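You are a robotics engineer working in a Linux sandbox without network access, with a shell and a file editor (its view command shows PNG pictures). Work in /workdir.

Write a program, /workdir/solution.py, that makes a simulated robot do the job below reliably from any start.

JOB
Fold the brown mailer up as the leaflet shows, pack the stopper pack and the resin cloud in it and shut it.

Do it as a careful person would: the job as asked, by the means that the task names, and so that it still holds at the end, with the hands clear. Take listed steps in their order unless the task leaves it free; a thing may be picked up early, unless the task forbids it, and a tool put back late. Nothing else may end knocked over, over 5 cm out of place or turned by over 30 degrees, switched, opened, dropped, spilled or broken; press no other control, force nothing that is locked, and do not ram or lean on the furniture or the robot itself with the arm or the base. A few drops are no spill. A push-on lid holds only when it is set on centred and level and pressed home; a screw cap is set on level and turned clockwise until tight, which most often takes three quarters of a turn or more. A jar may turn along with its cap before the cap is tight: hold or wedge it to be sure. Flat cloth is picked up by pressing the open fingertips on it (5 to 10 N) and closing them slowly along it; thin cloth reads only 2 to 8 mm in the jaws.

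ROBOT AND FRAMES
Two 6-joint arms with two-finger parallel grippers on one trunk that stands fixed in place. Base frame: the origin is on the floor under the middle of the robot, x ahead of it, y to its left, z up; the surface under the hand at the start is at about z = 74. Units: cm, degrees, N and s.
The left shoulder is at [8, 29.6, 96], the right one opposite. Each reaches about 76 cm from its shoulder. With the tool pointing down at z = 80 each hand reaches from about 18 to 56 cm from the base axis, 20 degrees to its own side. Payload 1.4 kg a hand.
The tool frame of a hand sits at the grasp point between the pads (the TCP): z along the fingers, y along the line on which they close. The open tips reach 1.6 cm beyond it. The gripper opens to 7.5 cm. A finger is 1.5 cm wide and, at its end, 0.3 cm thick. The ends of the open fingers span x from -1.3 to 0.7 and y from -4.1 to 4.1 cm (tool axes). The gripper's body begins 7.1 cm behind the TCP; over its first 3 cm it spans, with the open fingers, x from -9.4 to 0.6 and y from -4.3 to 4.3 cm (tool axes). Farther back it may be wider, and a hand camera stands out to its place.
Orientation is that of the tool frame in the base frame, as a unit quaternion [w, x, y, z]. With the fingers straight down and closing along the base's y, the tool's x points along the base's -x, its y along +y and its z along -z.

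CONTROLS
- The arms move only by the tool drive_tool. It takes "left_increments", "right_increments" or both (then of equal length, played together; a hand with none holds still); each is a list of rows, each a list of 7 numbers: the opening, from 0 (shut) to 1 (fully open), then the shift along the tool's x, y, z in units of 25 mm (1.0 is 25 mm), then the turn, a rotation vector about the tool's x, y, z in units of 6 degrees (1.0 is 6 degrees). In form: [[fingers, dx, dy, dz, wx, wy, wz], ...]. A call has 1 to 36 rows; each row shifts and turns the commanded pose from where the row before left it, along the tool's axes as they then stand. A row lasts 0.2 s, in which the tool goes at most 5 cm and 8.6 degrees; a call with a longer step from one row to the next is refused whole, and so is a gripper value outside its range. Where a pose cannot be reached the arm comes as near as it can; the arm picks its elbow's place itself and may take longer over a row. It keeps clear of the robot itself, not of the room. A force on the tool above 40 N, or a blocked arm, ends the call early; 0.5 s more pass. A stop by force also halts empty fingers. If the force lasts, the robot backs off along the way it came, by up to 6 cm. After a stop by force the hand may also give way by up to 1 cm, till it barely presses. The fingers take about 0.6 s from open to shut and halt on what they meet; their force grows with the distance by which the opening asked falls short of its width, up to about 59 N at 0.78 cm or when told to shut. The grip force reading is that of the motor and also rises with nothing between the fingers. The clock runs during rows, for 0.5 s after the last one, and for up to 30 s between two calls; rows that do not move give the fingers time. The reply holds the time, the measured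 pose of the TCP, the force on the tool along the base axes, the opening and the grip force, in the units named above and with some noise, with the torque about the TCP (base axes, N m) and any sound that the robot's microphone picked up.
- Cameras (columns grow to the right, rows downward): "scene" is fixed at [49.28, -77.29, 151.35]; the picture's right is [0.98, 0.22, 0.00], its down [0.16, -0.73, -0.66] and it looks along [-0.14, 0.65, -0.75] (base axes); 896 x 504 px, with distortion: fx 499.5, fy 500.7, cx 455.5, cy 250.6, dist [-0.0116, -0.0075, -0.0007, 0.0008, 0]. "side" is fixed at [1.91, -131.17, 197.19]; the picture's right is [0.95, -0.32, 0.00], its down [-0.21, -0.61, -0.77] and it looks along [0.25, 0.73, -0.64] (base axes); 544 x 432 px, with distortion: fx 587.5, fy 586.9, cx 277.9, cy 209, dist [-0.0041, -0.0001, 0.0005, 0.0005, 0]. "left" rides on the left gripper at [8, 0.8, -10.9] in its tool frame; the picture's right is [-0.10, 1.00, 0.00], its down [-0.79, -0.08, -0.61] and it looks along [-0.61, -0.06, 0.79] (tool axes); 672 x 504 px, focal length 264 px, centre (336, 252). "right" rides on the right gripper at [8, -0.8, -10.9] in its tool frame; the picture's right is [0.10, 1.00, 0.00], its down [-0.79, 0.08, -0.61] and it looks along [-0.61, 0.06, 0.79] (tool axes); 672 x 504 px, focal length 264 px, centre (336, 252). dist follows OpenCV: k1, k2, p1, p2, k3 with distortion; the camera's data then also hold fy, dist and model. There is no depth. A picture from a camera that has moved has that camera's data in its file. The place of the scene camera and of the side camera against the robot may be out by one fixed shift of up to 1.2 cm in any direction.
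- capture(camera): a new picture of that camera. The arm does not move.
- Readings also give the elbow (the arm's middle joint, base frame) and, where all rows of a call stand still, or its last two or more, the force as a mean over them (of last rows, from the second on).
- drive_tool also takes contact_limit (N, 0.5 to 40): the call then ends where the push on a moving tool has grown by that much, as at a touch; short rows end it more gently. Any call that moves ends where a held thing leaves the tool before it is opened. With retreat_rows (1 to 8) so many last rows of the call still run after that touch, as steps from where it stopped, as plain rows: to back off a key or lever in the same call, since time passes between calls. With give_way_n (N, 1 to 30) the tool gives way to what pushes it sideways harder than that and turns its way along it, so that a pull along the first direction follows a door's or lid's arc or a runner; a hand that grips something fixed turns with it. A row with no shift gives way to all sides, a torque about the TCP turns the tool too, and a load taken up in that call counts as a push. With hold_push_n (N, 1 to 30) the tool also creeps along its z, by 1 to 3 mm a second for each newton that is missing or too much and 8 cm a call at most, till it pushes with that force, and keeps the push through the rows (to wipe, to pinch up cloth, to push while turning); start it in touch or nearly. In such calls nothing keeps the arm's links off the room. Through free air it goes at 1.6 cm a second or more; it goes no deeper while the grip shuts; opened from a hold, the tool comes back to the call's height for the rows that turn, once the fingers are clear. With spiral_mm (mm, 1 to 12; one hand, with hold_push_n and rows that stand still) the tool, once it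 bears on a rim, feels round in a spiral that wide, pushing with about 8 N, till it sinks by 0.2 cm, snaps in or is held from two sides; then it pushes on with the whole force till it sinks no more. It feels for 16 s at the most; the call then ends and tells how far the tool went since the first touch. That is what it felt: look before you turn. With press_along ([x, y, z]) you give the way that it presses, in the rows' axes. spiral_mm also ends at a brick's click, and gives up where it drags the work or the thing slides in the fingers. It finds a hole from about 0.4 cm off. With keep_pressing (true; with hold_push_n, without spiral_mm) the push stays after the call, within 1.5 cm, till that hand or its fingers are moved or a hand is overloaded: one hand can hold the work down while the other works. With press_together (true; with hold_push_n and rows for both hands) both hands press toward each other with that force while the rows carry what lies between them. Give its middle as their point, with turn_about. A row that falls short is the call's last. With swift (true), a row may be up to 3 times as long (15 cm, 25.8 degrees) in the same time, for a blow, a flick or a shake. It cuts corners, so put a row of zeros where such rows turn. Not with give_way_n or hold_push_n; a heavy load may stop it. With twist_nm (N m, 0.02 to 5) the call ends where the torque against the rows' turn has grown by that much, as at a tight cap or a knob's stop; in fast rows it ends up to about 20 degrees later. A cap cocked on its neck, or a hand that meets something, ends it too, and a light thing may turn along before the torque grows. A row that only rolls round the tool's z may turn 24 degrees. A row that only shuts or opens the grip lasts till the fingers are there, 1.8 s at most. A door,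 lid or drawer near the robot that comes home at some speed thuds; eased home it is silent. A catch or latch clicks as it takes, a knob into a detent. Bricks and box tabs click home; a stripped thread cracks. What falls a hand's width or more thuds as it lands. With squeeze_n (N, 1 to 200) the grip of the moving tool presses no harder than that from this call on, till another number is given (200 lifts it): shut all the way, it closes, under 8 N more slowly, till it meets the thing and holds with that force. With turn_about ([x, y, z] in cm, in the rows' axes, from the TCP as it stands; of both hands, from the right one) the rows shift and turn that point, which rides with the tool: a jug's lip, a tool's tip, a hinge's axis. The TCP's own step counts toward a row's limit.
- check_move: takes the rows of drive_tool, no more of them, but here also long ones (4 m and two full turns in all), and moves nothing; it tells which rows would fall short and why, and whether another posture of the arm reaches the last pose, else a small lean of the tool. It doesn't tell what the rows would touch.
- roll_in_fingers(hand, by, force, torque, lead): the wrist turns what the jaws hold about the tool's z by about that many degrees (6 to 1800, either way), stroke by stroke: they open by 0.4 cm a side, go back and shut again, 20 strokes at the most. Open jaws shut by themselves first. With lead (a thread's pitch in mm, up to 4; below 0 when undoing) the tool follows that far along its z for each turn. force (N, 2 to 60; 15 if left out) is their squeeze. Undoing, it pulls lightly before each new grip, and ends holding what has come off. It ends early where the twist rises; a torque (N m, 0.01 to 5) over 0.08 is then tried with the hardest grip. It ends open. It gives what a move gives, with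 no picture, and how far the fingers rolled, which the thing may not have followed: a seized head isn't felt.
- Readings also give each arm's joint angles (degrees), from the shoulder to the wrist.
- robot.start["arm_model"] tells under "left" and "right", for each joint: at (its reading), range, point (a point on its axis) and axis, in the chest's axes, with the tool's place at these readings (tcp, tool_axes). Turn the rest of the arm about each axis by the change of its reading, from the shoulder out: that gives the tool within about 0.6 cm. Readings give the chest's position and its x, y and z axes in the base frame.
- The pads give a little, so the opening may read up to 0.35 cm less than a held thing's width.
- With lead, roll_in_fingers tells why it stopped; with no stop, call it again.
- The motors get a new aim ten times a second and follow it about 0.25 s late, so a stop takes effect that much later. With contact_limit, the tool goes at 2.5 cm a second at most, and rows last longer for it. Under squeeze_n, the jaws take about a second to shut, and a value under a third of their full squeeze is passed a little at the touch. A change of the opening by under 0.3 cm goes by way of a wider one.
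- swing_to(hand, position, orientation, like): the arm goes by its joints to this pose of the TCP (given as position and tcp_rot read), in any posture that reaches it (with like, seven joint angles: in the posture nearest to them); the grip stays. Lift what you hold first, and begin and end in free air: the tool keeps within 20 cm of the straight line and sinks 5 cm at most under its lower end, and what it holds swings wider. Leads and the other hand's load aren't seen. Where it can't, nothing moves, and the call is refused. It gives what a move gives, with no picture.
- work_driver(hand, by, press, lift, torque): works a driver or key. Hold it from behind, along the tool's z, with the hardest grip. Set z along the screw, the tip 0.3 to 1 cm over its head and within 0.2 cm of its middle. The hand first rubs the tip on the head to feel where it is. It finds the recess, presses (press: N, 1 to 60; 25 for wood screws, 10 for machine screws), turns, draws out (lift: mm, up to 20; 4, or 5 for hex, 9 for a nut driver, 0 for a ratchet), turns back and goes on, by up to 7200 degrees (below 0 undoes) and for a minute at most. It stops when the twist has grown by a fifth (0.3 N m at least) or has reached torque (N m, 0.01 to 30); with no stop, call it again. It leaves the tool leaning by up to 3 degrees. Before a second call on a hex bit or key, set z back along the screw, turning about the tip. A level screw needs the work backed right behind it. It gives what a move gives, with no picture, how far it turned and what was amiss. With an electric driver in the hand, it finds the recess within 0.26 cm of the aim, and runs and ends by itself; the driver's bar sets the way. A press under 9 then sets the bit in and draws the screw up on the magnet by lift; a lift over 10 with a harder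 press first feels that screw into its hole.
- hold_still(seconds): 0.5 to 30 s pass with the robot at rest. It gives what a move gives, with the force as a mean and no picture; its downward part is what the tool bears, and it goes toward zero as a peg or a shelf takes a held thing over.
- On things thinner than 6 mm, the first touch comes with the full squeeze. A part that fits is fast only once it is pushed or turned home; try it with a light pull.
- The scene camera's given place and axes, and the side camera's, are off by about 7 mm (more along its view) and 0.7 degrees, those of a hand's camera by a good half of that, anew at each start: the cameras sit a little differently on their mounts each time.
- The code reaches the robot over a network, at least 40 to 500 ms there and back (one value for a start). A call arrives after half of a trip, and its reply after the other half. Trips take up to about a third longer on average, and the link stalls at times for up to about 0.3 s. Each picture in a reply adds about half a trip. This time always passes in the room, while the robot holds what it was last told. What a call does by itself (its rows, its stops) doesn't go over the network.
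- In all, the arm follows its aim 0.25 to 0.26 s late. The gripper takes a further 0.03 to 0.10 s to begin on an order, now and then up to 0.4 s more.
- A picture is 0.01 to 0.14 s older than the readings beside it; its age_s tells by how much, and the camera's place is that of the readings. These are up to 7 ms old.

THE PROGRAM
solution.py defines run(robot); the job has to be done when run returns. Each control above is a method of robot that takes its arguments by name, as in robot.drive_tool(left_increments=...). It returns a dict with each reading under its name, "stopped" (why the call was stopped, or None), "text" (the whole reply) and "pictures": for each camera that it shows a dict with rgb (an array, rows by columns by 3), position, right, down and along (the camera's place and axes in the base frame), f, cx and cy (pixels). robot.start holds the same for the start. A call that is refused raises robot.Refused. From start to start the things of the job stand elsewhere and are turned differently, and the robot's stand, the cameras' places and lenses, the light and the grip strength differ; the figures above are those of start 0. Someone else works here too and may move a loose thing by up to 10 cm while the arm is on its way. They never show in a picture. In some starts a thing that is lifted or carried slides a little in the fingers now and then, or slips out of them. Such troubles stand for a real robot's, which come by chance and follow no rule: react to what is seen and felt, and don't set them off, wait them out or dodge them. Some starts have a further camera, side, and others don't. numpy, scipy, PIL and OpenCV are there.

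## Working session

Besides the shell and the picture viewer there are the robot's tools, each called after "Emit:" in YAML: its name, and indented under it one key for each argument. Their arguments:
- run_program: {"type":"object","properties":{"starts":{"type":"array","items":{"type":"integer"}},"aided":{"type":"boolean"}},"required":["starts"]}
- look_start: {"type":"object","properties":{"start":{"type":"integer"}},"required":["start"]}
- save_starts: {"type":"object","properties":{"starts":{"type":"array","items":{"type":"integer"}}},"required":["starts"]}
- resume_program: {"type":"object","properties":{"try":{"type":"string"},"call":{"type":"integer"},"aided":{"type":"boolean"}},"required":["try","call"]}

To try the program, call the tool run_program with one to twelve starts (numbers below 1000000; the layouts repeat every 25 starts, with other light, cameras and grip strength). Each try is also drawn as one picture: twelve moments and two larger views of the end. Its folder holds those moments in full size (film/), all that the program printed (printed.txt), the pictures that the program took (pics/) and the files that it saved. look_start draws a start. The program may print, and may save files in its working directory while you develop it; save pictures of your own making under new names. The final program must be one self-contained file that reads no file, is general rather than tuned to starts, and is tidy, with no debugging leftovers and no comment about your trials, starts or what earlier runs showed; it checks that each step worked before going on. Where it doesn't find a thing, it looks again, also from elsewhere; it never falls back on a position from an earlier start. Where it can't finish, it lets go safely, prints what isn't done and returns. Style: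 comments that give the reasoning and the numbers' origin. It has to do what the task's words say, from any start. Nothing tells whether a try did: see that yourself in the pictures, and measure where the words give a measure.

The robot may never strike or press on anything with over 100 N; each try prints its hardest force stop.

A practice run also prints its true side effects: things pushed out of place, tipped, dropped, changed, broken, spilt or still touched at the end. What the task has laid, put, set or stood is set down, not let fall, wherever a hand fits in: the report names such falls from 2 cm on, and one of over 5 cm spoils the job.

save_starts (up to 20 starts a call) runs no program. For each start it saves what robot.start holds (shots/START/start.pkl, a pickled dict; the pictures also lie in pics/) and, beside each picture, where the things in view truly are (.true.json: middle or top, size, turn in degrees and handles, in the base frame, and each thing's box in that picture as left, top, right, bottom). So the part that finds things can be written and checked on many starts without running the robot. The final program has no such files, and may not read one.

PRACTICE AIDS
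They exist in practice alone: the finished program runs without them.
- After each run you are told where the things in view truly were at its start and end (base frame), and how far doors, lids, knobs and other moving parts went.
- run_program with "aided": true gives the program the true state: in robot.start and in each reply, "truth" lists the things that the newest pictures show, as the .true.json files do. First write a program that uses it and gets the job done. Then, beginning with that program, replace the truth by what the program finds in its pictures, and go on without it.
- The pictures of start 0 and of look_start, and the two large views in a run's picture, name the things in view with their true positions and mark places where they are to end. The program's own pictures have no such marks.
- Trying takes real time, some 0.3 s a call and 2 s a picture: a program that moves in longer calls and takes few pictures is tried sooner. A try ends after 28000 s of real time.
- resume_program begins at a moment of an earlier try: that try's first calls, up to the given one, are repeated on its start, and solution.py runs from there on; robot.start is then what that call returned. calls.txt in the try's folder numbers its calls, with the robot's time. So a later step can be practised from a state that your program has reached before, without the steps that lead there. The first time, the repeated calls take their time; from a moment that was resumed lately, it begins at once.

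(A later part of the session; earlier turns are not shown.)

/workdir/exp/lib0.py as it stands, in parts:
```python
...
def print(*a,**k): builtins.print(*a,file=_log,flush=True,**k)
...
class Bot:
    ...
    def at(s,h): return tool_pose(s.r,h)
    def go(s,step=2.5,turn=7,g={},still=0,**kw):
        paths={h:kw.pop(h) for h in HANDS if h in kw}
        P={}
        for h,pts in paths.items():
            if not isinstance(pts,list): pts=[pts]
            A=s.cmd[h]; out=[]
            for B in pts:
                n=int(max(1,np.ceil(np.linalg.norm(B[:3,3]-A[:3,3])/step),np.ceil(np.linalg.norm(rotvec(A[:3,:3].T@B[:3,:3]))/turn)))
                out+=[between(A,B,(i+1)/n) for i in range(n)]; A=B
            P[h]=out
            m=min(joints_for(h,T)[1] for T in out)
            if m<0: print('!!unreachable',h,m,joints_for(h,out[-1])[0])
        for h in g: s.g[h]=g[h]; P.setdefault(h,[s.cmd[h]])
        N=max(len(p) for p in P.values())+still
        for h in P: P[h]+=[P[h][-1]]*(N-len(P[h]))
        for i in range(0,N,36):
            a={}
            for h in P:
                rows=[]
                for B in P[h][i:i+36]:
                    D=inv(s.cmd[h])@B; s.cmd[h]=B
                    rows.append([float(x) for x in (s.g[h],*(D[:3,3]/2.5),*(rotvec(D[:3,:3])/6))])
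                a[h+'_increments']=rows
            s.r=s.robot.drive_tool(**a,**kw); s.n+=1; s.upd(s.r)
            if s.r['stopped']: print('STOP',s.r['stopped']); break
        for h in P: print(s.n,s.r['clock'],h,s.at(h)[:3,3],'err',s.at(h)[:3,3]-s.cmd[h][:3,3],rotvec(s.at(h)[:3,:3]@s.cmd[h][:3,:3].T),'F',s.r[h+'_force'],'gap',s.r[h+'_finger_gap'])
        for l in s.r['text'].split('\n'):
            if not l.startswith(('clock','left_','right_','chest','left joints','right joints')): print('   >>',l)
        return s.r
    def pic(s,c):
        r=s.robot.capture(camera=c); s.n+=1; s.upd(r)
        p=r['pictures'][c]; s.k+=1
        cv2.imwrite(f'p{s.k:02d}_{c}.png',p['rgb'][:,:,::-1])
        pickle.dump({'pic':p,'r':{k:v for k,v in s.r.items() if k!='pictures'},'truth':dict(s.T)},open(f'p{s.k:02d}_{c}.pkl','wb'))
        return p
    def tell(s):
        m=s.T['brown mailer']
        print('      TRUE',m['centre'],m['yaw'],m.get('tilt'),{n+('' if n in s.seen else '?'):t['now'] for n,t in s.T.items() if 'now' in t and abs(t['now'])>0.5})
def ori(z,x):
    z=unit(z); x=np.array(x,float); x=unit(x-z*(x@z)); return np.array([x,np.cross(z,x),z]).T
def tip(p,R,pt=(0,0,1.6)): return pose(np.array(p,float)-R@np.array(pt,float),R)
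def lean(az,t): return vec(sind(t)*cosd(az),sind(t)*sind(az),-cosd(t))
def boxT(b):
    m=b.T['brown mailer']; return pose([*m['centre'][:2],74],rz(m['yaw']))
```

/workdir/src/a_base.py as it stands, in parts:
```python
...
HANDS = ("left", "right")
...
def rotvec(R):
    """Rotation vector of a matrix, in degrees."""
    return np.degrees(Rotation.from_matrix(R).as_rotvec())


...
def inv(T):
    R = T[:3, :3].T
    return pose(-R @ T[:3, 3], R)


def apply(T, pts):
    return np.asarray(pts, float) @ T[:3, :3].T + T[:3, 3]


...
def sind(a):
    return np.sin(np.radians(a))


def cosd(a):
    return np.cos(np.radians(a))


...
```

```bash
cd /workdir; R=$(./last); cat $R/log.txt; CROP=300,0,750,340 ./mont v/a.jpg 2 600 $R/p0*.png
```

```text
1 3.5 left [32.58 16.76 81.8 ] err [ 0.02 -0.05  0.04] [-0.04  0.2   0.23] F [0.0, 0.8, 2.8] gap 1.55
1 3.5 right [45.6   2.72 81.56] err [0.01 0.04 0.17] [-0.   -0.13 -0.47] F [-4.9, -3.5, 1.2] gap 4.51
2 4.6 left [32.66 16.81 77.31] err [0.1  0.   0.05] [0.1  0.18 0.34] F [-0.8, -0.4, 3.5] gap 1.55
2 4.6 right [45.63  2.85 77.04] err [0.04 0.17 0.15] [-0.   -0.13 -0.47] F [0.3, 0.5, 1.5] gap 4.51
3 5.6 left [32.58 16.85 76.92] err [0.02 0.04 0.06] [-0.03  0.18  0.15] F [-0.7, -0.6, 1.6] gap 1.55
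3 5.6 right [45.57  2.78 76.7 ] err [-0.02  0.1   0.21] [-0.   -0.13 -0.47] F [0.4, 0.4, 2.0] gap 4.51
4 6.5 left [32.61 16.9  76.68] err [0.05 0.09 0.12] [-0.03  0.18  0.15] F [-0.2, -0.6, 2.6] gap 1.55
4 6.5 right [45.56  2.77 76.6 ] err [-0.03  0.09  0.41] [-0.07 -0.   -0.51] F [-1.7, -2.1, 6.3] gap 4.51
5 7.5 left [32.54 16.93 76.33] err [-0.02  0.12  0.07] [0.14 0.33 0.17] F [-1.9, 1.9, 1.7] gap 1.55
5 7.5 right [45.55  2.77 76.5 ] err [-0.04  0.09  0.61] [ 0.08  0.19 -0.44] F [-1.7, -0.6, 11.8] gap 4.51
6 8.4 left [32.56 16.87 76.09] err [0.   0.06 0.13] [0.15 0.35 0.1 ] F [-1.9, 1.3, 7.1] gap 1.55
6 8.4 right [45.55  2.76 76.42] err [-0.04  0.08  0.83] [ 0.18  0.24 -0.42] F [-1.8, -0.9, 14.9] gap 4.51
7 9.3 left [32.57 16.91 76.  ] err [0.01 0.1  0.34] [ 0.63 -0.01  0.1 ] F [-5.6, -0.1, 18.1] gap 1.55
7 9.3 right [45.53  2.77 76.34] err [-0.06  0.09  1.05] [ 0.34  0.17 -0.35] F [-3.1, -3.1, 20.1] gap 4.51
8 10.3 left [32.54 16.92 75.92] err [-0.02  0.11  0.56] [ 1.05 -0.11  0.01] F [-10.6, -0.4, 29.5] gap 1.55
8 10.3 right [45.49  2.8  76.23] err [-0.1   0.12  1.24] [ 0.29  0.27 -0.34] F [-6.6, -5.6, 24.7] gap 4.51
9 11.2 left [32.41 17.04 75.67] err [-0.15  0.23  0.61] [1.48 0.28 0.  ] F [-11.6, -2.1, 32.4] gap 1.55
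9 11.2 right [45.5   2.79 76.15] err [-0.09  0.11  1.46] [ 0.24  0.37 -0.33] F [-4.8, -4.8, 28.4] gap 4.51
12 14.9 right [45.5   2.82 76.15] err [-0.09  0.14  1.46] [ 0.39  0.32 -0.31] F [-5.3, -5.5, 27.4] gap 4.51
12 14.9 left [32.41 17.04 75.67] err [-0.15  0.23  0.61] [1.48 0.28 0.  ] F [-11.1, -2.3, 32.3] gap 1.55
13 17.8 right [45.52  2.83 76.15] err [-0.07  0.15  1.46] [ 0.39  0.32 -0.31] F [-5.5, -5.4, 27.6] gap 4.51
13 17.8 left [32.41 17.04 75.67] err [-0.15  0.23  0.61] [1.48 0.28 0.  ] F [-10.6, -3.3, 31.1] gap 1.55
```

View /workdir/v/a.jpg

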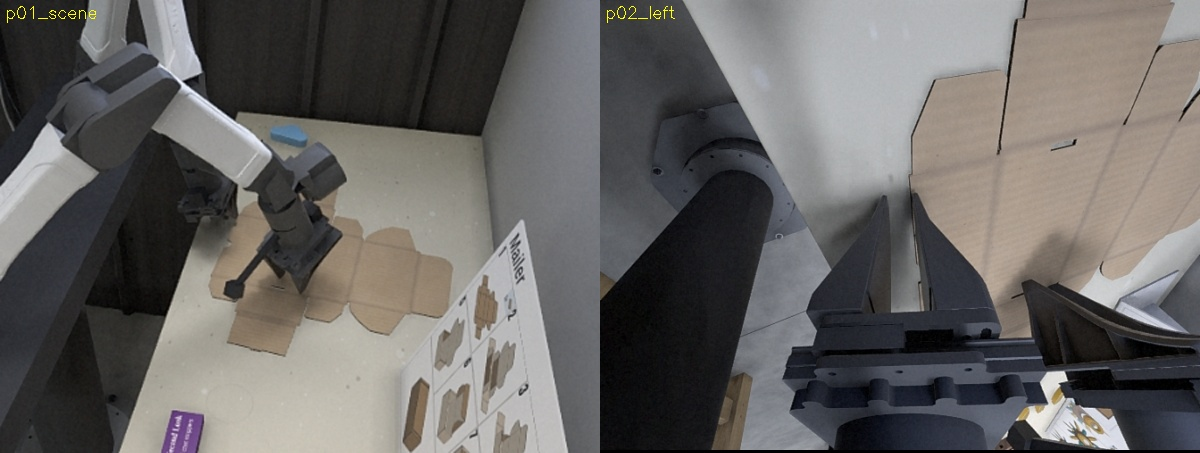

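```bash
cd /workdir; cat > exp/e1.py <<'E'
def run(robot):
    b=Bot(robot); B=boxT(b)
    Rr=ori(lean(150,30),-lean(150,90))
    Rl=ori(lean(90,45),(-1,0,0)); pt=(0,-1.0*np.sign(Rl[1,1]),1.6)
    b.go(right=B@tip((7,2,6),Rr),left=B@tip((-6,-13,6),Rl,pt),g={'right':.6,'left':2/7.5})
    b.go(right=B@tip((7,2,1.5),Rr),left=B@tip((-6,-13,1.5),Rl,pt))
    for z in (.6,.3,.1):
        b.go(right=B@tip((7,2,z-.2),Rr),left=B@tip((-6,-13,z),Rl,pt))
    for v in (-12,-11.6,-11.3,-11,-10.7):
        b.go(left=B@tip((-6,v,.15),Rl,pt)); b.tell()
    b.pic('left')
    def arc(a,r): return B@tip((-6,-5.15-r*cosd(a),.15+r*sind(a)),Rl,pt)
    for a in (5,10,20,30):
        b.go(left=arc(a,5.5)); b.tell()
    b.pic('left')
    b.go(left=arc(30,7.5)); b.tell()
    b.go(left=[arc(4,7.5),arc(4,4.5)]); b.tell(); b.pic('left')
    for a in (45,15,70,30,90,40,110,50):
        b.go(left=arc(a,4.5),step=1); b.tell()
    b.pic('left')
    for i in range(2): b.go(g={'left':.2},still=20); b.tell()
E
./mk src/a_base.py exp/lib0.py exp/e1.py
```

```text
(no output)
```

Emit:
run_program:
  starts: [0]
  aided: true

```text
start 0: the program ran to its end; ended at 43 s after 30 calls; force stops 1, the hardest at 40 N; side effects: mailer is still touched; mailer right side is still touched; picture: runs/007_start0/film.png
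truly, at the start (base frame, cm): brown mailer middle [44.7, 9.5, 74.1], turned -96.0 degrees; stopper pack middle [35.6, -30.9, 75.0], turned 92.0 degrees; brown mailer inside top [45.1, 9.5, 74.3], turned -96.0 degrees; resin cloud middle [40.2, 46.5, 74.9], turned -17.0 degrees; brown mailer right front ear middle [35.5, -0.4, 74.1], turned to -0.0 degrees (shut 90.0, open 0.0); brown mailer left front ear middle [37.7, 21.0, 74.1], turned to -0.0 degrees (shut 90.0, open 0.0); brown mailer right wall top middle [43.2, -5.9, 74.1], turned to -0.0 degrees (shut 90.0, open 0.0); brown mailer right outer wall middle [43.5, -2.4, 74.1], turned to -0.0 degrees (shut 90.0, open 0.0); brown mailer right inner wall middle [42.9, -9.3, 74.1], turned to -0.0 degrees (shut 90.0, open 0.0); brown mailer front wall middle [36.5, 10.3, 74.1], turned to 0.0 degrees (shut 90.0, open 0.0); brown mailer left outer wall middle [45.9, 21.5, 74.1], turned to -0.0 degrees (shut 90.0, open 0.0); brown mailer left wall top middle [46.3, 24.9, 74.1], turned to -0.0 degrees (shut 90.0, open 0.0); brown mailer left inner wall middle [46.6, 28.3, 74.1], turned to -0.0 degrees (shut 90.0, open 0.0); brown mailer right back ear middle [51.8, -2.0, 74.1], turned to 0.0 degrees (shut 90.0, open 0.0); brown mailer left back ear middle [53.9, 19.4, 74.1], turned to 0.0 degrees (shut 90.0, open 0.0); brown mailer back wall middle [53.0, 8.7, 74.1], turned to -0.0 degrees (shut 90.0, open 0.0)
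truly, at the end (base frame, cm): brown mailer middle [45.0, 9.6, 74.1], turned -97.0 degrees; stopper pack middle [35.6, -30.9, 75.0], turned 92.0 degrees; brown mailer inside top [45.4, 9.5, 74.3], turned -97.0 degrees; resin cloud middle [40.2, 46.5, 74.9], turned -17.0 degrees; brown mailer right outer wall middle [43.6, -2.3, 74.1], turned to 0.0 degrees (shut 90.0, open 0.0); brown mailer left front ear middle [38.2, 21.2, 74.2], turned to 0.0 degrees (shut 90.0, open 0.0); brown mailer right back ear middle [51.9, -2.1, 74.2], turned to 0.0 degrees (shut 90.0, open 0.0); brown mailer right wall top middle [43.2, -5.8, 74.1], turned to 0.0 degrees (shut 90.0, open 0.0); brown mailer front wall middle [36.8, 10.6, 74.2], turned to 0.1 degrees (shut 90.0, open 0.0); brown mailer right front ear middle [35.7, -0.1, 74.2], turned to 0.0 degrees (shut 90.0, open 0.0); brown mailer back wall middle [53.3, 8.6, 74.1], turned to 0.0 degrees (shut 90.0, open 0.0); brown mailer right inner wall middle [42.8, -9.2, 74.2], turned to -0.0 degrees (shut 90.0, open 0.0); brown mailer left outer wall middle [46.5, 21.5, 74.2], turned to -0.0 degrees (shut 90.0, open 0.0); brown mailer left wall top middle [46.9, 25.0, 74.2], turned to -0.0 degrees (shut 90.0, open 0.0); brown mailer right lid wing middle [60.2, -2.3, 74.2], turned to 0.0 degrees (shut 90.0, open 0.0); brown mailer left inner wall middle [47.3, 28.3, 74.2], turned to -0.0 degrees (shut 90.0, open 0.0)
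truly, parts that move: brown mailer right front ear turns from 90 (shut) to 0 (open) degrees: -0 at the start, -0 to -0 on the way, 0 at the end; brown mailer left front ear turns from 90 (shut) to 0 (open) degrees: -0 at the start, -0 to -0 on the way, 0 at the end; brown mailer right wall top turns from 90 (shut) to 0 (open) degrees: -0 at the start, -0 to -0 on the way, 0 at the end; brown mailer right outer wall turns from 90 (shut) to 0 (open) degrees: -0 at the start, -0 to -0 on the way, 0 at the end; brown mailer right inner wall turns from 90 (shut) to 0 (open) degrees: -0 at the start, -0 to -0 on the way, -0 at the end; brown mailer front wall turns from 90 (shut) to 0 (open) degrees: 0 at the start, 0 to 0.1 on the way, 0.1 at the end; brown mailer left outer wall turns from 90 (shut) to 0 (open) degrees: -0 at the start, -0 to -0 on the way, -0 at the end; brown mailer left wall top turns from 90 (shut) to 0 (open) degrees: -0 at the start, -0 to -0 on the way, -0 at the end
```

```bash
cd /workdir; R=$(./last); cat $R/log.txt; CROP=300,0,750,340 ./mont v/a.jpg 2 600 $R/p0*.png
```

```text
1 3.7 left [32.03 16.93 81.9 ] err [0.05 0.06 0.06] [-0.37 -0.01  0.32] F [0.1, 0.6, 3.7] gap 2.04
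1 3.7 right [45.56  1.72 81.53] err [0.07 0.04 0.14] [-0.04 -0.18 -0.23] F [-4.7, -3.3, 1.1] gap 4.51
2 4.8 left [32.1  16.99 77.41] err [0.12 0.12 0.07] [-0.3  -0.09  0.35] F [-0.6, -0.8, 3.6] gap 2.04
2 4.8 right [45.57  1.84 77.02] err [0.08 0.16 0.13] [ 0.08 -0.24 -0.11] F [1.2, 1.3, 1.3] gap 4.51
3 5.7 left [32.06 17.05 76.51] err [0.08 0.18 0.07] [-0.08  0.05  0.26] F [-2.1, -0.7, 6.1] gap 2.04
3 5.7 right [45.48  1.85 76.45] err [-0.01  0.17  0.66] [ 0.08  0.   -0.06] F [-3.1, -2.3, 13.5] gap 4.51
4 6.7 left [32.13 17.08 76.48] err [0.15 0.21 0.34] [ 0.07 -0.66  0.25] F [-6.7, -0.3, 11.5] gap 2.04
4 6.7 right [45.47  1.87 76.35] err [-0.02  0.19  0.86] [ 0.13  0.15 -0.02] F [-7.5, -6.6, 19.5] gap 4.51
5 7.6 left [32.24 17.04 76.4 ] err [0.26 0.17 0.46] [ 0.09 -1.35  0.54] F [-9.2, -0.1, 14.4] gap 2.04
5 7.6 right [45.45  1.86 76.28] err [-0.04  0.18  0.99] [0.32 0.25 0.03] F [-3.7, -3.2, 23.0] gap 4.51
STOP stopped in row 1 (left hand): the force on the tool passed its limit at 40 N (the readings are from after the stop); the commanded pose is now the measured one
6 8.7 left [32.43 17.05 76.52] err [-0.54  0.28  0.53] [ 0.18 -1.61  0.5 ] F [-0.4, 0.1, 2.8] gap 2.04
   >> stops so far: 1, the hardest at 40 N
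   >> stopped in row 1 (left hand): the force on the tool passed its limit at 40 N (the readings are from after the stop); the commanded pose is now the measured one
      TRUE [44.7, 9.5, 74.1] -96.0 0 {}
7 9.6 left [32.78 17.05 76.52] err [-0.59  0.33  0.53] [ 0.16 -1.71  0.75] F [-2.9, 0.7, 3.8] gap 2.04
   >> stops so far: 1, the hardest at 40 N
      TRUE [44.7, 9.5, 74.1] -96.0 0 {}
8 10.5 left [33.11 16.93 76.57] err [-0.56  0.24  0.58] [ 0.01 -1.71  0.69] F [-2.7, 0.4, 1.8] gap 2.04
   >> stops so far: 1, the hardest at 40 N
      TRUE [44.7, 9.5, 74.1] -96.0 0 {}
9 11.5 left [33.26 16.98 76.52] err [-0.71  0.32  0.53] [ 0.3  -1.65  0.63] F [-5.9, 0.2, 9.4] gap 2.04
   >> stops so far: 1, the hardest at 40 N
      TRUE [44.8, 9.5, 74.1] -96.0 0 {}
10 12.4 left [33.53 17.01 76.54] err [-0.73  0.38  0.55] [ 0.42 -1.62  0.77] F [-3.1, 1.3, 4.2] gap 2.04
   >> stops so far: 1, the hardest at 40 N
      TRUE [45.0, 9.6, 74.1] -97.0 0 {}
12 13.7 left [33.74 16.93 76.97] err [-0.59  0.31  0.5 ] [-0.06 -1.7   0.84] F [0.5, -2.1, -5.5] gap 2.04
   >> stops so far: 1, the hardest at 40 N
      TRUE [45.0, 9.6, 74.1] -97.0 0 {}
13 14.6 left [33.84 16.95 77.43] err [-0.56  0.33  0.49] [ 0.01 -1.71  0.69] F [-0.4, -1.6, -4.8] gap 2.04
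   >> stops so far: 1, the hardest at 40 N
      TRUE [45.0, 9.6, 74.1] -97.0 0 {}
14 15.6 left [33.97 16.89 78.35] err [-0.67  0.3   0.48] [ 0.08 -1.64  0.72] F [-0.2, -0.4, -4.0] gap 2.04
   >> stops so far: 1, the hardest at 40 N
      TRUE [45.0, 9.6, 74.1] -97.0 0 {}
15 16.5 left [34.4  16.93 79.23] err [-0.65  0.38  0.49] [ 0.08 -1.64  0.72] F [-0.9, 0.5, -3.9] gap 2.04
   >> stops so far: 1, the hardest at 40 N
      TRUE [45.0, 9.6, 74.1] -97.0 0 {}
17 17.9 left [32.59 17.01 80.17] err [-0.73  0.28  0.43] [ 0.05 -1.27 -0.  ] F [2.3, -0.1, -4.6] gap 2.04
   >> stops so far: 1, the hardest at 40 N
      TRUE [45.0, 9.6, 74.1] -97.0 0 {}
18 19.4 left [34.65 16.88 76.94] err [-0.67  0.36  0.64] [-0.07 -1.78  0.66] F [-1.7, 0.9, 2.4] gap 2.04
   >> stops so far: 1, the hardest at 40 N
      TRUE [45.0, 9.6, 74.1] -97.0 0 {}
20 21.3 left [35.87 16.77 79.72] err [-0.75  0.39  0.55] [ 0.08 -1.64  0.72] F [-0.6, -0.8, -3.6] gap 2.04
   >> stops so far: 1, the hardest at 40 N
      TRUE [45.0, 9.6, 74.1] -97.0 0 {}
21 22.6 left [34.71 16.75 77.69] err [-0.75  0.25  0.54] [ 0.32 -1.03  0.01] F [0.7, 1.4, 3.4] gap 2.04
   >> stops so far: 1, the hardest at 40 N
      TRUE [45.0, 9.6, 74.1] -97.0 0 {}
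22 24.5 left [37.37 16.6  80.81] err [-0.88  0.39  0.59] [ 0.2  -1.54  0.67] F [0.6, 0.2, -5.4] gap 2.04
   >> stops so far: 1, the hardest at 40 N
      TRUE [45.0, 9.6, 74.1] -97.0 0 {}
23 26.0 left [35.09 16.72 78.74] err [-0.82  0.26  0.5 ] [ 0.32 -1.03  0.01] F [0.9, 0.5, 3.8] gap 2.04
   >> stops so far: 1, the hardest at 40 N
      TRUE [45.0, 9.6, 74.1] -97.0 0 {}
24 27.7 left [38.96 16.34 81.07] err [-0.82  0.29  0.58] [ 0.12 -1.61  0.65] F [-0.9, -0.4, -2.5] gap 2.04
   >> stops so far: 1, the hardest at 40 N
      TRUE [45.0, 9.6, 74.1] -97.0 0 {}
25 29.3 left [35.49 16.63 79.31] err [-0.87  0.22  0.43] [ 0.32 -1.03  0.01] F [0.3, -0.1, 3.2] gap 2.04
   >> stops so far: 1, the hardest at 40 N
      TRUE [45.0, 9.6, 74.1] -97.0 0 {}
26 31.2 left [40.61 16.27 81.11] err [-0.7   0.38  0.89] [-0.11 -1.81  0.73] F [-3.0, 1.1, 1.9] gap 2.04
   >> stops so far: 1, the hardest at 40 N
      TRUE [45.0, 9.6, 74.1] -97.0 0 {}
27 32.9 left [36.09 16.68 79.89] err [-0.82  0.33  0.45] [ 0.51 -0.86  0.  ] F [2.0, -0.4, -2.1] gap 2.04
   >> stops so far: 1, the hardest at 40 N
      TRUE [45.0, 9.6, 74.1] -97.0 0 {}
29 38.4 left [36.06 16.72 79.9 ] err [-0.85  0.37  0.46] [ 0.45 -0.86  0.15] F [2.1, 0.0, -1.9] gap 1.55
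   >> stops so far: 1, the hardest at 40 N
      TRUE [45.0, 9.6, 74.1] -97.0 0 {}
30 43.4 left [36.06 16.72 79.91] err [-0.85  0.37  0.47] [ 0.45 -0.86  0.15] F [0.7, -0.4, -1.9] gap 1.55
   >> stops so far: 1, the hardest at 40 N
      TRUE [45.0, 9.6, 74.1] -97.0 0 {}
```

View /workdir/v/a.jpg

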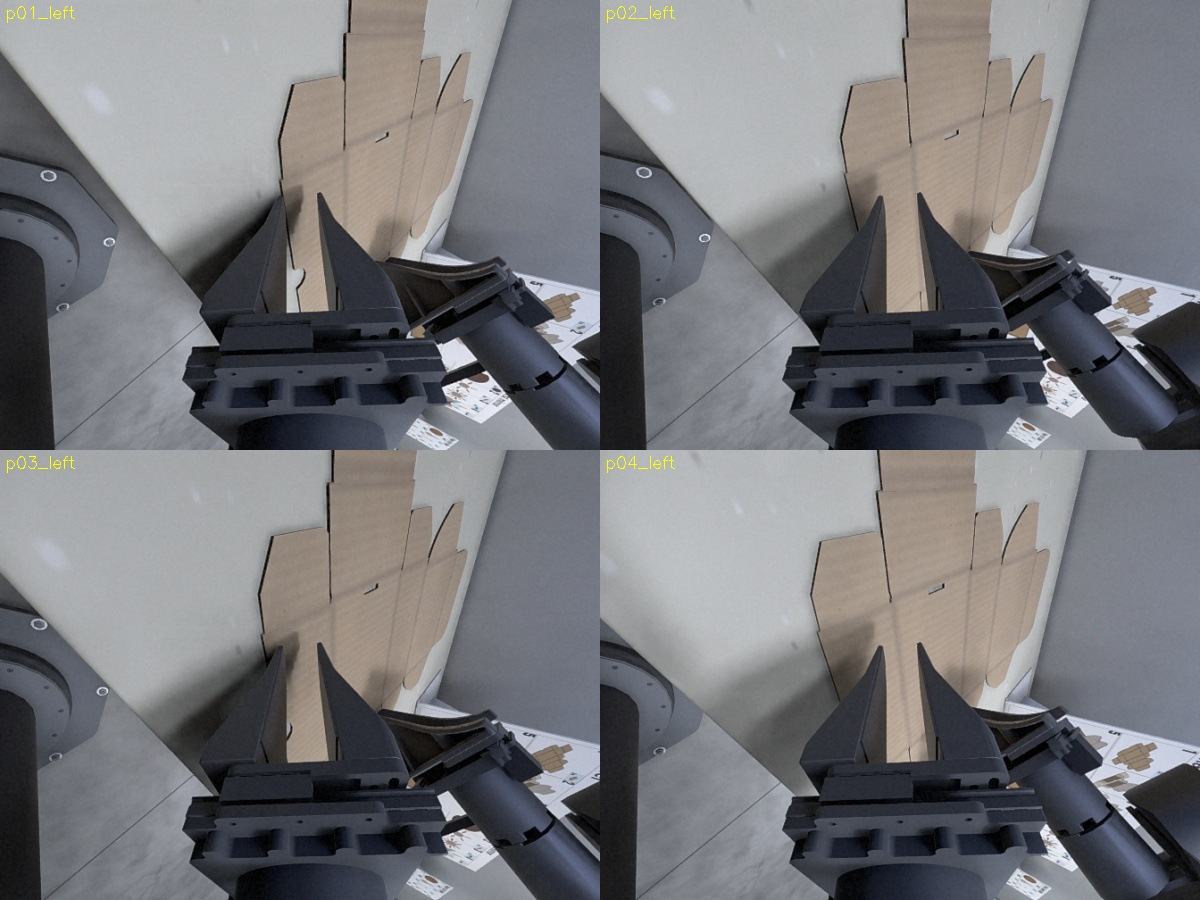

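```bash
cd /workdir; python3 - <<'E'
s=open('exp/lib0.py').read()
s=s.replace("""            if s.r['stopped']: print('STOP',s.r['stopped']); break
        for h in P: print(s.n,s.r['clock'],h,s.at(h)[:3,3],'err',s.at(h)[:3,3]-s.cmd[h][:3,3],rotvec(s.at(h)[:3,:3]@s.cmd[h][:3,:3].T),'F',s.r[h+'_force'],'gap',s.r[h+'_finger_gap'])""",
"""            if s.r['stopped']:
                print('STOP',s.r['stopped'][:110])
                for h in P: s.cmd[h]=s.at(h)
                break
        for h in P:
            if not quiet: print(s.n,h[0],apply(inv(s.B)@s.at(h),s.pt[h]),'e',(s.at(h)[:3,3]-s.cmd[h][:3,3])@s.B[:3,:3],'F',np.round(s.r[h+'_force']@s.B[:3,:3]).astype(int))""")
s=s.replace("still=0,**kw","still=0,quiet=False,**kw").replace("s.k=0\n","s.k=0; s.B=boxT(s); s.pt={h:(0,0,1.6) for h in HANDS}\n").replace("'right joints')","'right joints','stop')")
open('exp/lib0.py','w').write(s)
E
cat > exp/e1.py <<'E'
def run(robot):
    b=Bot(robot); B=boxT(b)
    Rr=ori(lean(150,35),-lean(150,90))
    Rl=ori(lean(90,15),(-1,0,0)); pt=b.pt['left']=(0,-1.5*np.sign(Rl[1,1]),1.6)
    b.go(right=B@tip((3,2,6),Rr),left=B@tip((-4,-13,6),Rl,pt),g={'right':.6,'left':3/7.5},quiet=1)
    b.go(right=B@tip((3,2,1.5),Rr),left=B@tip((-4,-13,1.5),Rl,pt))
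    b.go(right=B@tip((3,2,-.1),Rr),step=.4)
    b.go(left=B@tip((-4,-13,-.5),Rl,pt),step=.1,contact_limit=4)
    z=apply(inv(B)@b.at('left'),pt)[2]+.03
    for v in (-12.5,-12,-11.6,-11.3,-11,-10.7):
        b.go(left=B@tip((-4,v,z),Rl,pt))
    b.tell();b.pic('left')
    def arc(a,r): return B@tip((-4,-5.15-r*cosd(a),z+r*sind(a)),Rl,pt)
    for a in (5,10,20,30):
        b.go(left=arc(a,5.5),g={'left':.4+a/60}); b.tell()
    b.pic('left')
    b.go(left=arc(30,7.5)); b.tell()
E
./mk src/a_base.py exp/lib0.py exp/e1.py
```

```text
(no output)
```

Emit:
run_program:
  starts: [0]
  aided: true

```text
start 0: the program ran to its end; ended at 22 s after 17 calls; force stops 0; side effects: mailer is still touched; picture: runs/008_start0/film.png
truly, at the start (base frame, cm): brown mailer middle [44.7, 9.5, 74.1], turned -96.0 degrees; stopper pack middle [35.6, -30.9, 75.0], turned 92.0 degrees; brown mailer inside top [45.1, 9.5, 74.3], turned -96.0 degrees; resin cloud middle [40.2, 46.5, 74.9], turned -17.0 degrees; brown mailer right front ear middle [35.5, -0.4, 74.1], turned to -0.0 degrees (shut 90.0, open 0.0); brown mailer left front ear middle [37.7, 21.0, 74.1], turned to -0.0 degrees (shut 90.0, open 0.0); brown mailer right wall top middle [43.2, -5.9, 74.1], turned to -0.0 degrees (shut 90.0, open 0.0); brown mailer right outer wall middle [43.5, -2.4, 74.1], turned to -0.0 degrees (shut 90.0, open 0.0); brown mailer right inner wall middle [42.9, -9.3, 74.1], turned to -0.0 degrees (shut 90.0, open 0.0); brown mailer front wall middle [36.5, 10.3, 74.1], turned to 0.0 degrees (shut 90.0, open 0.0); brown mailer left outer wall middle [45.9, 21.5, 74.1], turned to -0.0 degrees (shut 90.0, open 0.0); brown mailer left wall top middle [46.3, 24.9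, 74.1], turned to -0.0 degrees (shut 90.0, open 0.0); brown mailer left inner wall middle [46.6, 28.3, 74.1], turned to -0.0 degrees (shut 90.0, open 0.0); brown mailer right back ear middle [51.8, -2.0, 74.1], turned to 0.0 degrees (shut 90.0, open 0.0); brown mailer left back ear middle [53.9, 19.4, 74.1], turned to 0.0 degrees (shut 90.0, open 0.0); brown mailer back wall middle [53.0, 8.7, 74.1], turned to -0.0 degrees (shut 90.0, open 0.0)
truly, at the end (base frame, cm): brown mailer middle [44.9, 9.7, 74.1], turned -96.0 degrees; stopper pack middle [35.6, -30.9, 75.0], turned 92.0 degrees; brown mailer inside top [45.3, 9.7, 74.3], turned -96.0 degrees; resin cloud middle [40.2, 46.5, 74.9], turned -17.0 degrees; brown mailer front wall middle [36.7, 10.5, 74.2], turned to 0.1 degrees (shut 90.0, open 0.0); brown mailer right outer wall middle [43.8, -2.2, 74.2], turned to 0.1 degrees (shut 90.0, open 0.0); brown mailer back wall middle [53.2, 8.9, 74.1], turned to 0.0 degrees (shut 90.0, open 0.0); brown mailer left front ear middle [37.9, 21.2, 74.2], turned to -0.0 degrees (shut 90.0, open 0.0); brown mailer right back ear middle [52.0, -1.8, 74.2], turned to 0.0 degrees (shut 90.0, open 0.0); brown mailer right wall top middle [43.4, -5.7, 74.2], turned to -0.0 degrees (shut 90.0, open 0.0); brown mailer right front ear middle [35.8, -0.2, 74.2], turned to 0.0 degrees (shut 90.0, open 0.0); brown mailer left outer wall middle [46.1, 21.6, 74.1], turned to 0.0 degrees (shut 90.0, open 0.0); brown mailer right inner wall middle [43.1, -9.1, 74.2], turned to -0.0 degrees (shut 90.0, open 0.0); brown mailer lid middle [61.3, 8.1, 74.2], turned to -0.0 degrees (shut 90.0, open 0.0); brown mailer right lid wing middle [60.3, -1.9, 74.2], turned to 0.0 degrees (shut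 90.0, open 0.0); brown mailer left wall top middle [46.4, 25.1, 74.2], turned to -0.0 degrees (shut 90.0, open 0.0)
truly, parts that move: brown mailer right front ear turns from 90 (shut) to 0 (open) degrees: -0 at the start, -0 to -0 on the way, 0 at the end; brown mailer left front ear turns from 90 (shut) to 0 (open) degrees: -0 at the start, -0 to -0 on the way, -0 at the end; brown mailer right wall top turns from 90 (shut) to 0 (open) degrees: -0 at the start, -0 to -0 on the way, -0 at the end; brown mailer right outer wall turns from 90 (shut) to 0 (open) degrees: -0 at the start, -0 to 0.1 on the way, 0.1 at the end; brown mailer right inner wall turns from 90 (shut) to 0 (open) degrees: -0 at the start, -0 to -0 on the way, -0 at the end; brown mailer front wall turns from 90 (shut) to 0 (open) degrees: 0 at the start, 0 to 0.1 on the way, 0.1 at the end; brown mailer left outer wall turns from 90 (shut) to 0 (open) degrees: -0 at the start, -0 to -0 on the way, 0 at the end; brown mailer left wall top turns from 90 (shut) to 0 (open) degrees: -0 at the start, -0 to -0 on the way, -0 at the end
```

```bash
cd /workdir; R=$(./last); cat $R/log.txt; CROP=300,0,750,340 ./mont v/a.jpg 2 600 $R/p0*.png
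```

```text
2 l [ -3.94 -12.84   1.54] e [0.04 0.16 0.04] F [ 0 -1  3]
2 r [2.84 2.05 1.68] e [-0.16  0.04  0.18] F [0 0 2]
3 r [2.67 2.04 1.13] e [-0.31  0.04  1.22] F [ 8 -6 21]
STOP stopped in row 15 (left hand): the force on the tool changed by as much as was asked; the commanded pose now l
4 l [ -4.03 -13.09   0.26] e [0. 0. 0.] F [0 0 3]
5 l [ -4.13 -12.98   0.23] e [-0.13 -0.46 -0.07] F [-1 -5  4]
6 l [ -4.16 -12.93   0.18] e [-0.16 -0.86 -0.14] F [ 0 -8  9]
7 l [ -4.2  -12.9    0.16] e [-0.2  -1.22 -0.17] F [ 1 -8 10]
8 l [ -4.22 -12.91   0.18] e [-0.22 -1.5  -0.17] F [ 2 -8 12]
9 l [ -4.23 -12.87   0.12] e [-0.23 -1.74 -0.24] F [  2 -10  11]
10 l [ -4.25 -12.86   0.1 ] e [-0.24 -2.   -0.28] F [  2 -11  12]
      TRUE [44.9, 9.7, 74.1] -96.0 0 {}
12 l [ -3.9  -11.12   0.49] e [ 0.1  -0.46 -0.3 ] F [ 0 -1 -1]
      TRUE [44.9, 9.7, 74.1] -96.0 0 {}
13 l [ -3.74 -10.61   1.  ] e [ 0.25 -0.04 -0.25] F [ 1  2 -3]
      TRUE [44.9, 9.7, 74.1] -96.0 0 {}
14 l [ -3.75 -10.4    2.01] e [ 0.24 -0.08 -0.16] F [ 1  0 -2]
      TRUE [44.9, 9.7, 74.1] -96.0 0 {}
15 l [-3.79 -9.96  2.89] e [ 0.22 -0.05 -0.15] F [ 0 -1 -2]
      TRUE [44.9, 9.7, 74.1] -96.0 0 {}
17 l [ -3.87 -11.46   3.9 ] e [ 0.15  0.19 -0.14] F [ 2  3 -1]
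      TRUE [44.9, 9.7, 74.1] -96.0 0 {}
```

View /workdir/v/a.jpg

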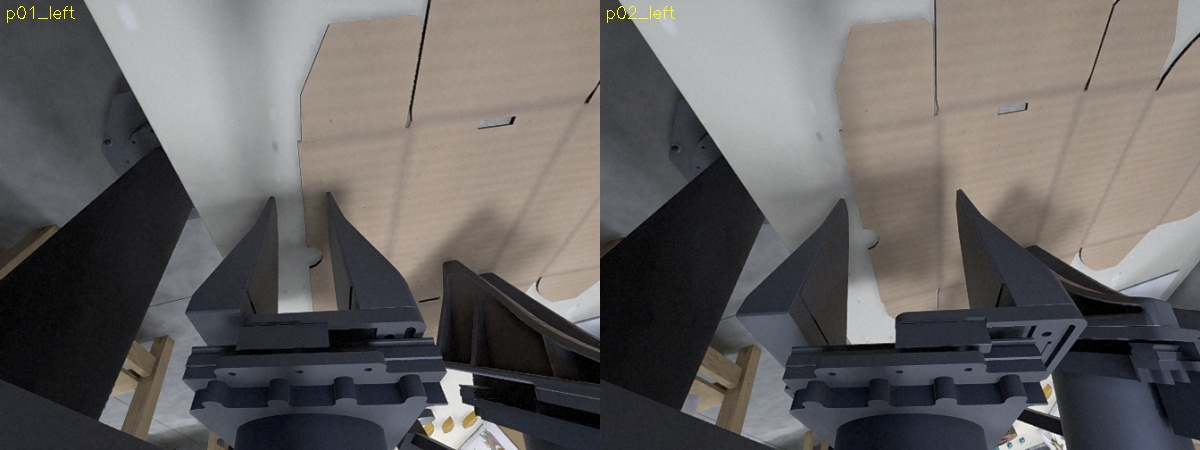

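```bash
cd /workdir; cat > exp/e1.py <<'E'
def run(robot):
    b=Bot(robot); B=boxT(b)
    Rr=ori(lean(150,35),-lean(150,90))
    Rl=ori(lean(90,15),(-1,0,0)); pt=b.pt['left']=(0,-3.75*np.sign(Rl[1,1]),1.6)
    b.go(right=B@tip((5,2,6),Rr),left=B@tip((-4,-12,6),Rl,pt),g={'right':.6,'left':1},quiet=1)
    b.go(right=B@tip((5,2,1.5),Rr),left=B@tip((-4,-12,1.5),Rl,pt))
    b.go(right=B@tip((5,2,-.1),Rr),step=.4)
    b.go(left=B@tip((-4,-12,-.5),Rl,pt),step=.1,contact_limit=4)
    z=apply(inv(B)@b.at('left'),pt)[2]
    b.go(left=B@tip((-4,-10,z),Rl,pt),step=.3)
    for dz in (.1,.2,.3,.4,.6,.8):
        b.go(left=B@tip((-4,-10,z+dz),Rl,pt),step=.04);b.tell()
    b.pic('left')
    def arc(a,r): return B@tip((-4,-5.15-r*cosd(a),z+r*sind(a)),Rl,pt)
    for a in (15,20,30):
        b.go(left=arc(a,5.),step=.3); b.tell()
    b.pic('left')
    b.go(left=arc(30,7.5)); b.tell()
    b.go(left=[arc(4,7.5),arc(6,5.5)]); b.tell()
    for a in (45,15,70,30,90,30):
        b.go(left=arc(a,4.5),step=1); b.tell()
    b.pic('left')
    b.go(left=arc(30,8));b.tell()
    for i in range(2): b.go(g={'left':1},still=20); b.tell()
E
./mk src/a_base.py exp/lib0.py exp/e1.py
```

```text
(no output)
```

Emit:
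run_program:
  starts: [0]
  aided: true

```text
start 0: the program ran to its end; ended at 48 s after 28 calls; force stops 0; side effects: mailer is still touched; picture: runs/009_start0/film.png
truly, at the start (base frame, cm): brown mailer middle [44.7, 9.5, 74.1], turned -96.0 degrees; stopper pack middle [35.6, -30.9, 75.0], turned 92.0 degrees; brown mailer inside top [45.1, 9.5, 74.3], turned -96.0 degrees; resin cloud middle [40.2, 46.5, 74.9], turned -17.0 degrees; brown mailer right front ear middle [35.5, -0.4, 74.1], turned to -0.0 degrees (shut 90.0, open 0.0); brown mailer left front ear middle [37.7, 21.0, 74.1], turned to -0.0 degrees (shut 90.0, open 0.0); brown mailer right wall top middle [43.2, -5.9, 74.1], turned to -0.0 degrees (shut 90.0, open 0.0); brown mailer right outer wall middle [43.5, -2.4, 74.1], turned to -0.0 degrees (shut 90.0, open 0.0); brown mailer right inner wall middle [42.9, -9.3, 74.1], turned to -0.0 degrees (shut 90.0, open 0.0); brown mailer front wall middle [36.5, 10.3, 74.1], turned to 0.0 degrees (shut 90.0, open 0.0); brown mailer left outer wall middle [45.9, 21.5, 74.1], turned to -0.0 degrees (shut 90.0, open 0.0); brown mailer left wall top middle [46.3, 24.9, 74.1], turned to -0.0 degrees (shut 90.0, open 0.0); brown mailer left inner wall middle [46.6, 28.3, 74.1], turned to -0.0 degrees (shut 90.0, open 0.0); brown mailer right back ear middle [51.8, -2.0, 74.1], turned to 0.0 degrees (shut 90.0, open 0.0); brown mailer left back ear middle [53.9, 19.4, 74.1], turned to 0.0 degrees (shut 90.0, open 0.0); brown mailer back wall middle [53.0, 8.7, 74.1], turned to -0.0 degrees (shut 90.0, open 0.0)
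truly, at the end (base frame, cm): brown mailer middle [45.6, 9.9, 74.1], turned -98.0 degrees; stopper pack middle [35.6, -30.9, 75.0], turned 92.0 degrees; brown mailer inside top [46.0, 9.8, 74.3], turned -98.0 degrees; resin cloud middle [40.2, 46.5, 74.9], turned -17.0 degrees; brown mailer right outer wall middle [44.0, -2.0, 74.2], turned to 0.0 degrees (shut 90.0, open 0.0); brown mailer front wall middle [37.4, 11.0, 74.2], turned to 0.1 degrees (shut 90.0, open 0.0); brown mailer right back ear middle [52.3, -1.9, 74.2], turned to 0.0 degrees (shut 90.0, open 0.0); brown mailer left front ear middle [38.9, 21.6, 74.2], turned to -0.0 degrees (shut 90.0, open 0.0); brown mailer back wall middle [53.8, 8.8, 74.1], turned to 0.0 degrees (shut 90.0, open 0.0); brown mailer right wall top middle [43.6, -5.5, 74.2], turned to -0.0 degrees (shut 90.0, open 0.0); brown mailer right front ear middle [36.1, 0.3, 74.2], turned to 0.0 degrees (shut 90.0, open 0.0); brown mailer right inner wall middle [43.1, -8.9, 74.2], turned to -0.0 degrees (shut 90.0, open 0.0); brown mailer right lid wing middle [60.6, -2.2, 74.2], turned to 0.0 degrees (shut 90.0, open 0.0); brown mailer left outer wall middle [47.2, 21.8, 74.2], turned to 0.0 degrees (shut 90.0, open 0.0); brown mailer lid middle [61.9, 7.7, 74.1], turned to -0.0 degrees (shut 90.0, open 0.0); brown mailer left wall top middle [47.6, 25.2, 74.2], turned to 0.0 degrees (shut 90.0, open 0.0)
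truly, parts that move: brown mailer right front ear turns from 90 (shut) to 0 (open) degrees: -0 at the start, -0 to -0 on the way, 0 at the end; brown mailer left front ear turns from 90 (shut) to 0 (open) degrees: -0 at the start, -0 to -0 on the way, -0 at the end; brown mailer right wall top turns from 90 (shut) to 0 (open) degrees: -0 at the start, -0 to -0 on the way, -0 at the end; brown mailer right outer wall turns from 90 (shut) to 0 (open) degrees: -0 at the start, -0 to -0 on the way, 0 at the end; brown mailer right inner wall turns from 90 (shut) to 0 (open) degrees: -0 at the start, -0 to -0 on the way, -0 at the end; brown mailer front wall turns from 90 (shut) to 0 (open) degrees: 0 at the start, 0 to 0.1 on the way, 0.1 at the end; brown mailer left outer wall turns from 90 (shut) to 0 (open) degrees: -0 at the start, -0 to 0.1 on the way, 0 at the end; brown mailer left wall top turns from 90 (shut) to 0 (open) degrees: -0 at the start, -0 to -0 on the way, 0 at the end
```

```bash
cd /workdir; R=$(./last); cat $R/log.txt; CROP=300,0,750,340 ./mont v/a.jpg 3 450 $R/p0*.png
```

```text
2 l [ -4.1  -11.81   1.57] e [-0.12  0.18  0.07] F [ 0 -1  3]
2 r [4.83 2.   1.65] e [-0.17 -0.01  0.15] F [ 4 -4  2]
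3 r [4.69 2.07 1.11] e [-0.29  0.07  1.2 ] F [ 6 -5 22]
STOP stopped in row 16 (left hand): the force on the tool changed by as much as was asked; the commanded pose now l
4 l [ -4.08 -12.01   0.19] e [0. 0. 0.] F [0 0 1]
5 l [ -4.13 -10.61   0.17] e [-0.1  -0.57 -0.08] F [-2 -6  3]
6 l [ -4.14 -10.58   0.19] e [-0.11 -0.54 -0.16] F [-2 -4  0]
      TRUE [45.4, 9.7, 74.1] -97.0 0 {}
7 l [ -4.15 -10.53   0.24] e [-0.11 -0.49 -0.21] F [-1  0 -1]
      TRUE [45.5, 9.7, 74.1] -97.0 0 {}
8 l [ -4.17 -10.55   0.33] e [-0.13 -0.5  -0.23] F [ 1  0 -3]
      TRUE [45.5, 9.7, 74.1] -97.0 0 {}
9 l [ -4.2  -10.54   0.36] e [-0.16 -0.48 -0.3 ] F [ 0 -1 -2]
      TRUE [45.5, 9.7, 74.1] -97.0 0 {}
10 l [ -4.22 -10.51   0.5 ] e [-0.17 -0.46 -0.36] F [ 0 -2 -3]
      TRUE [45.5, 9.7, 74.1] -97.0 0 {}
11 l [ -4.15 -10.52   0.74] e [-0.1  -0.47 -0.32] F [-1 -1 -3]
      TRUE [45.5, 9.7, 74.1] -97.0 0 {}
13 l [ -4.14 -10.45   1.23] e [-0.1  -0.44 -0.3 ] F [ 0  1 -3]
      TRUE [45.5, 9.7, 74.1] -97.0 0 {}
14 l [ -4.01 -10.1    1.69] e [ 0.02 -0.23 -0.23] F [ 0  0 -3]
      TRUE [45.5, 9.7, 74.1] -97.0 0 {}
15 l [-3.94 -9.71  2.45] e [ 0.09 -0.21 -0.26] F [ 0  0 -3]
      TRUE [45.5, 9.7, 74.1] -97.0 0 {}
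17 l [ -3.82 -11.4    3.82] e [ 0.21  0.25 -0.12] F [ 2  3 -2]
      TRUE [45.5, 9.7, 74.1] -97.0 0 {}
18 l [ -3.84 -10.53   0.76] e [0.16 0.08 0.01] F [-1 -3  2]
      TRUE [45.5, 9.7, 74.1] -97.0 0 {}
19 l [-4.34 -9.22  3.05] e [-0.25 -0.79 -0.45] F [ 0 -4 -2]
      TRUE [45.6, 9.7, 74.1] -97.0 0 {}
20 l [-3.79 -8.88  1.98] e [0.19 0.55 0.71] F [-4 -7 19]
      TRUE [45.6, 9.7, 74.1] -97.0 0 {}
21 l [-4.36 -9.04  3.05] e [-0.26 -2.25 -1.5 ] F [-1 -8  2]
   >> left hand out of reach, approached as far as the arm can: row 4 (row 4: the arm would meet the other arm; short by 0.8 cm and 0.0 degrees)
      TRUE [45.6, 9.7, 74.1] -97.0 0 {}
22 l [ -3.96 -10.13   1.25] e [ 0.07 -1.08 -1.2 ] F [0 0 3]
      TRUE [45.7, 9.7, 74.1] -97.0 0 {}
23 l [-4.39 -9.3   2.46] e [-0.26 -4.02 -2.41] F [-2 -9  1]
   >> left hand out of reach, approached as far as the arm can: row 4 (row 4: the arm would meet the other arm; short by 0.9 cm and 0.0 degrees)
      TRUE [45.7, 9.7, 74.2] -97.0 0 {}
24 l [ -4.09 -11.95   0.28] e [-0.05 -2.88 -2.19] F [ 2  3 -2]
      TRUE [45.6, 9.8, 74.1] -97.0 0 {}
26 l [ -3.97 -14.76   1.99] e [ 0.06 -2.68 -2.21] F [ 1  4 -3]
      TRUE [45.6, 9.8, 74.1] -98.0 0 {}
27 l [ -3.96 -14.77   2.  ] e [ 0.07 -2.68 -2.2 ] F [ 1  2 -2]
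      TRUE [45.6, 9.9, 74.1] -98.0 0 {}
28 l [ -3.96 -14.78   2.01] e [ 0.07 -2.69 -2.19] F [ 0  2 -1]
      TRUE [45.6, 9.9, 74.1] -98.0 0 {}
```

View /workdir/v/a.jpg

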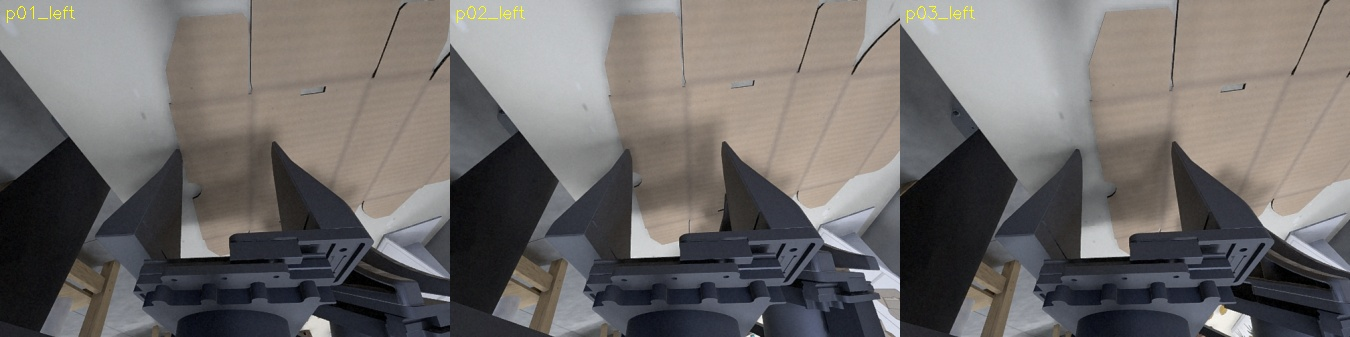

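```bash
cd /workdir; cat > exp/e1.py <<'E'
def run(robot):
    b=Bot(robot); B=boxT(b)
    Rr=ori(lean(150,35),-lean(150,90))
    Rl=ori(lean(0,15),(0,-1,0)); pt=b.pt['left']=(0,-3.75*np.sign(Rl[0,1]),1.6)
    b.go(right=B@tip((5,-2.5,6),Rr),left=B@tip((-23,-2.5,6),Rl,pt),g={'right':0,'left':1},quiet=1)
    b.go(right=B@tip((5,-2.5,1.5),Rr),left=B@tip((-23,-2.5,1.5),Rl,pt))
    b.go(right=B@tip((5,-2.5,-.4),Rr),step=.4)
    b.go(left=B@tip((-23,-2.5,-.5),Rl,pt),step=.1,contact_limit=4)
    z=apply(inv(B)@b.at('left'),pt)[2]
    for u in (-22,-21,-20,-19.5):
        b.go(left=B@tip((u,-2.5,z),Rl,pt),step=.3);b.tell()
    b.pic('left')
    for dz in (.2,.4,.6,1,2):
        b.go(left=B@tip((u,-2.5,z+dz),Rl,pt),step=.08);b.tell()
    b.pic('left')
    def arc(a,r): return B@tip((-8.84-r*cosd(a),-2.5,z+r*sind(a)),Rl,pt)
    for a in (20,30):
        b.go(left=arc(a,11.),step=.3); b.tell()
    b.pic('left')
    b.go(left=arc(30,15)); b.tell()
E
./mk src/a_base.py exp/lib0.py exp/e1.py
```

```text
(no output)
```

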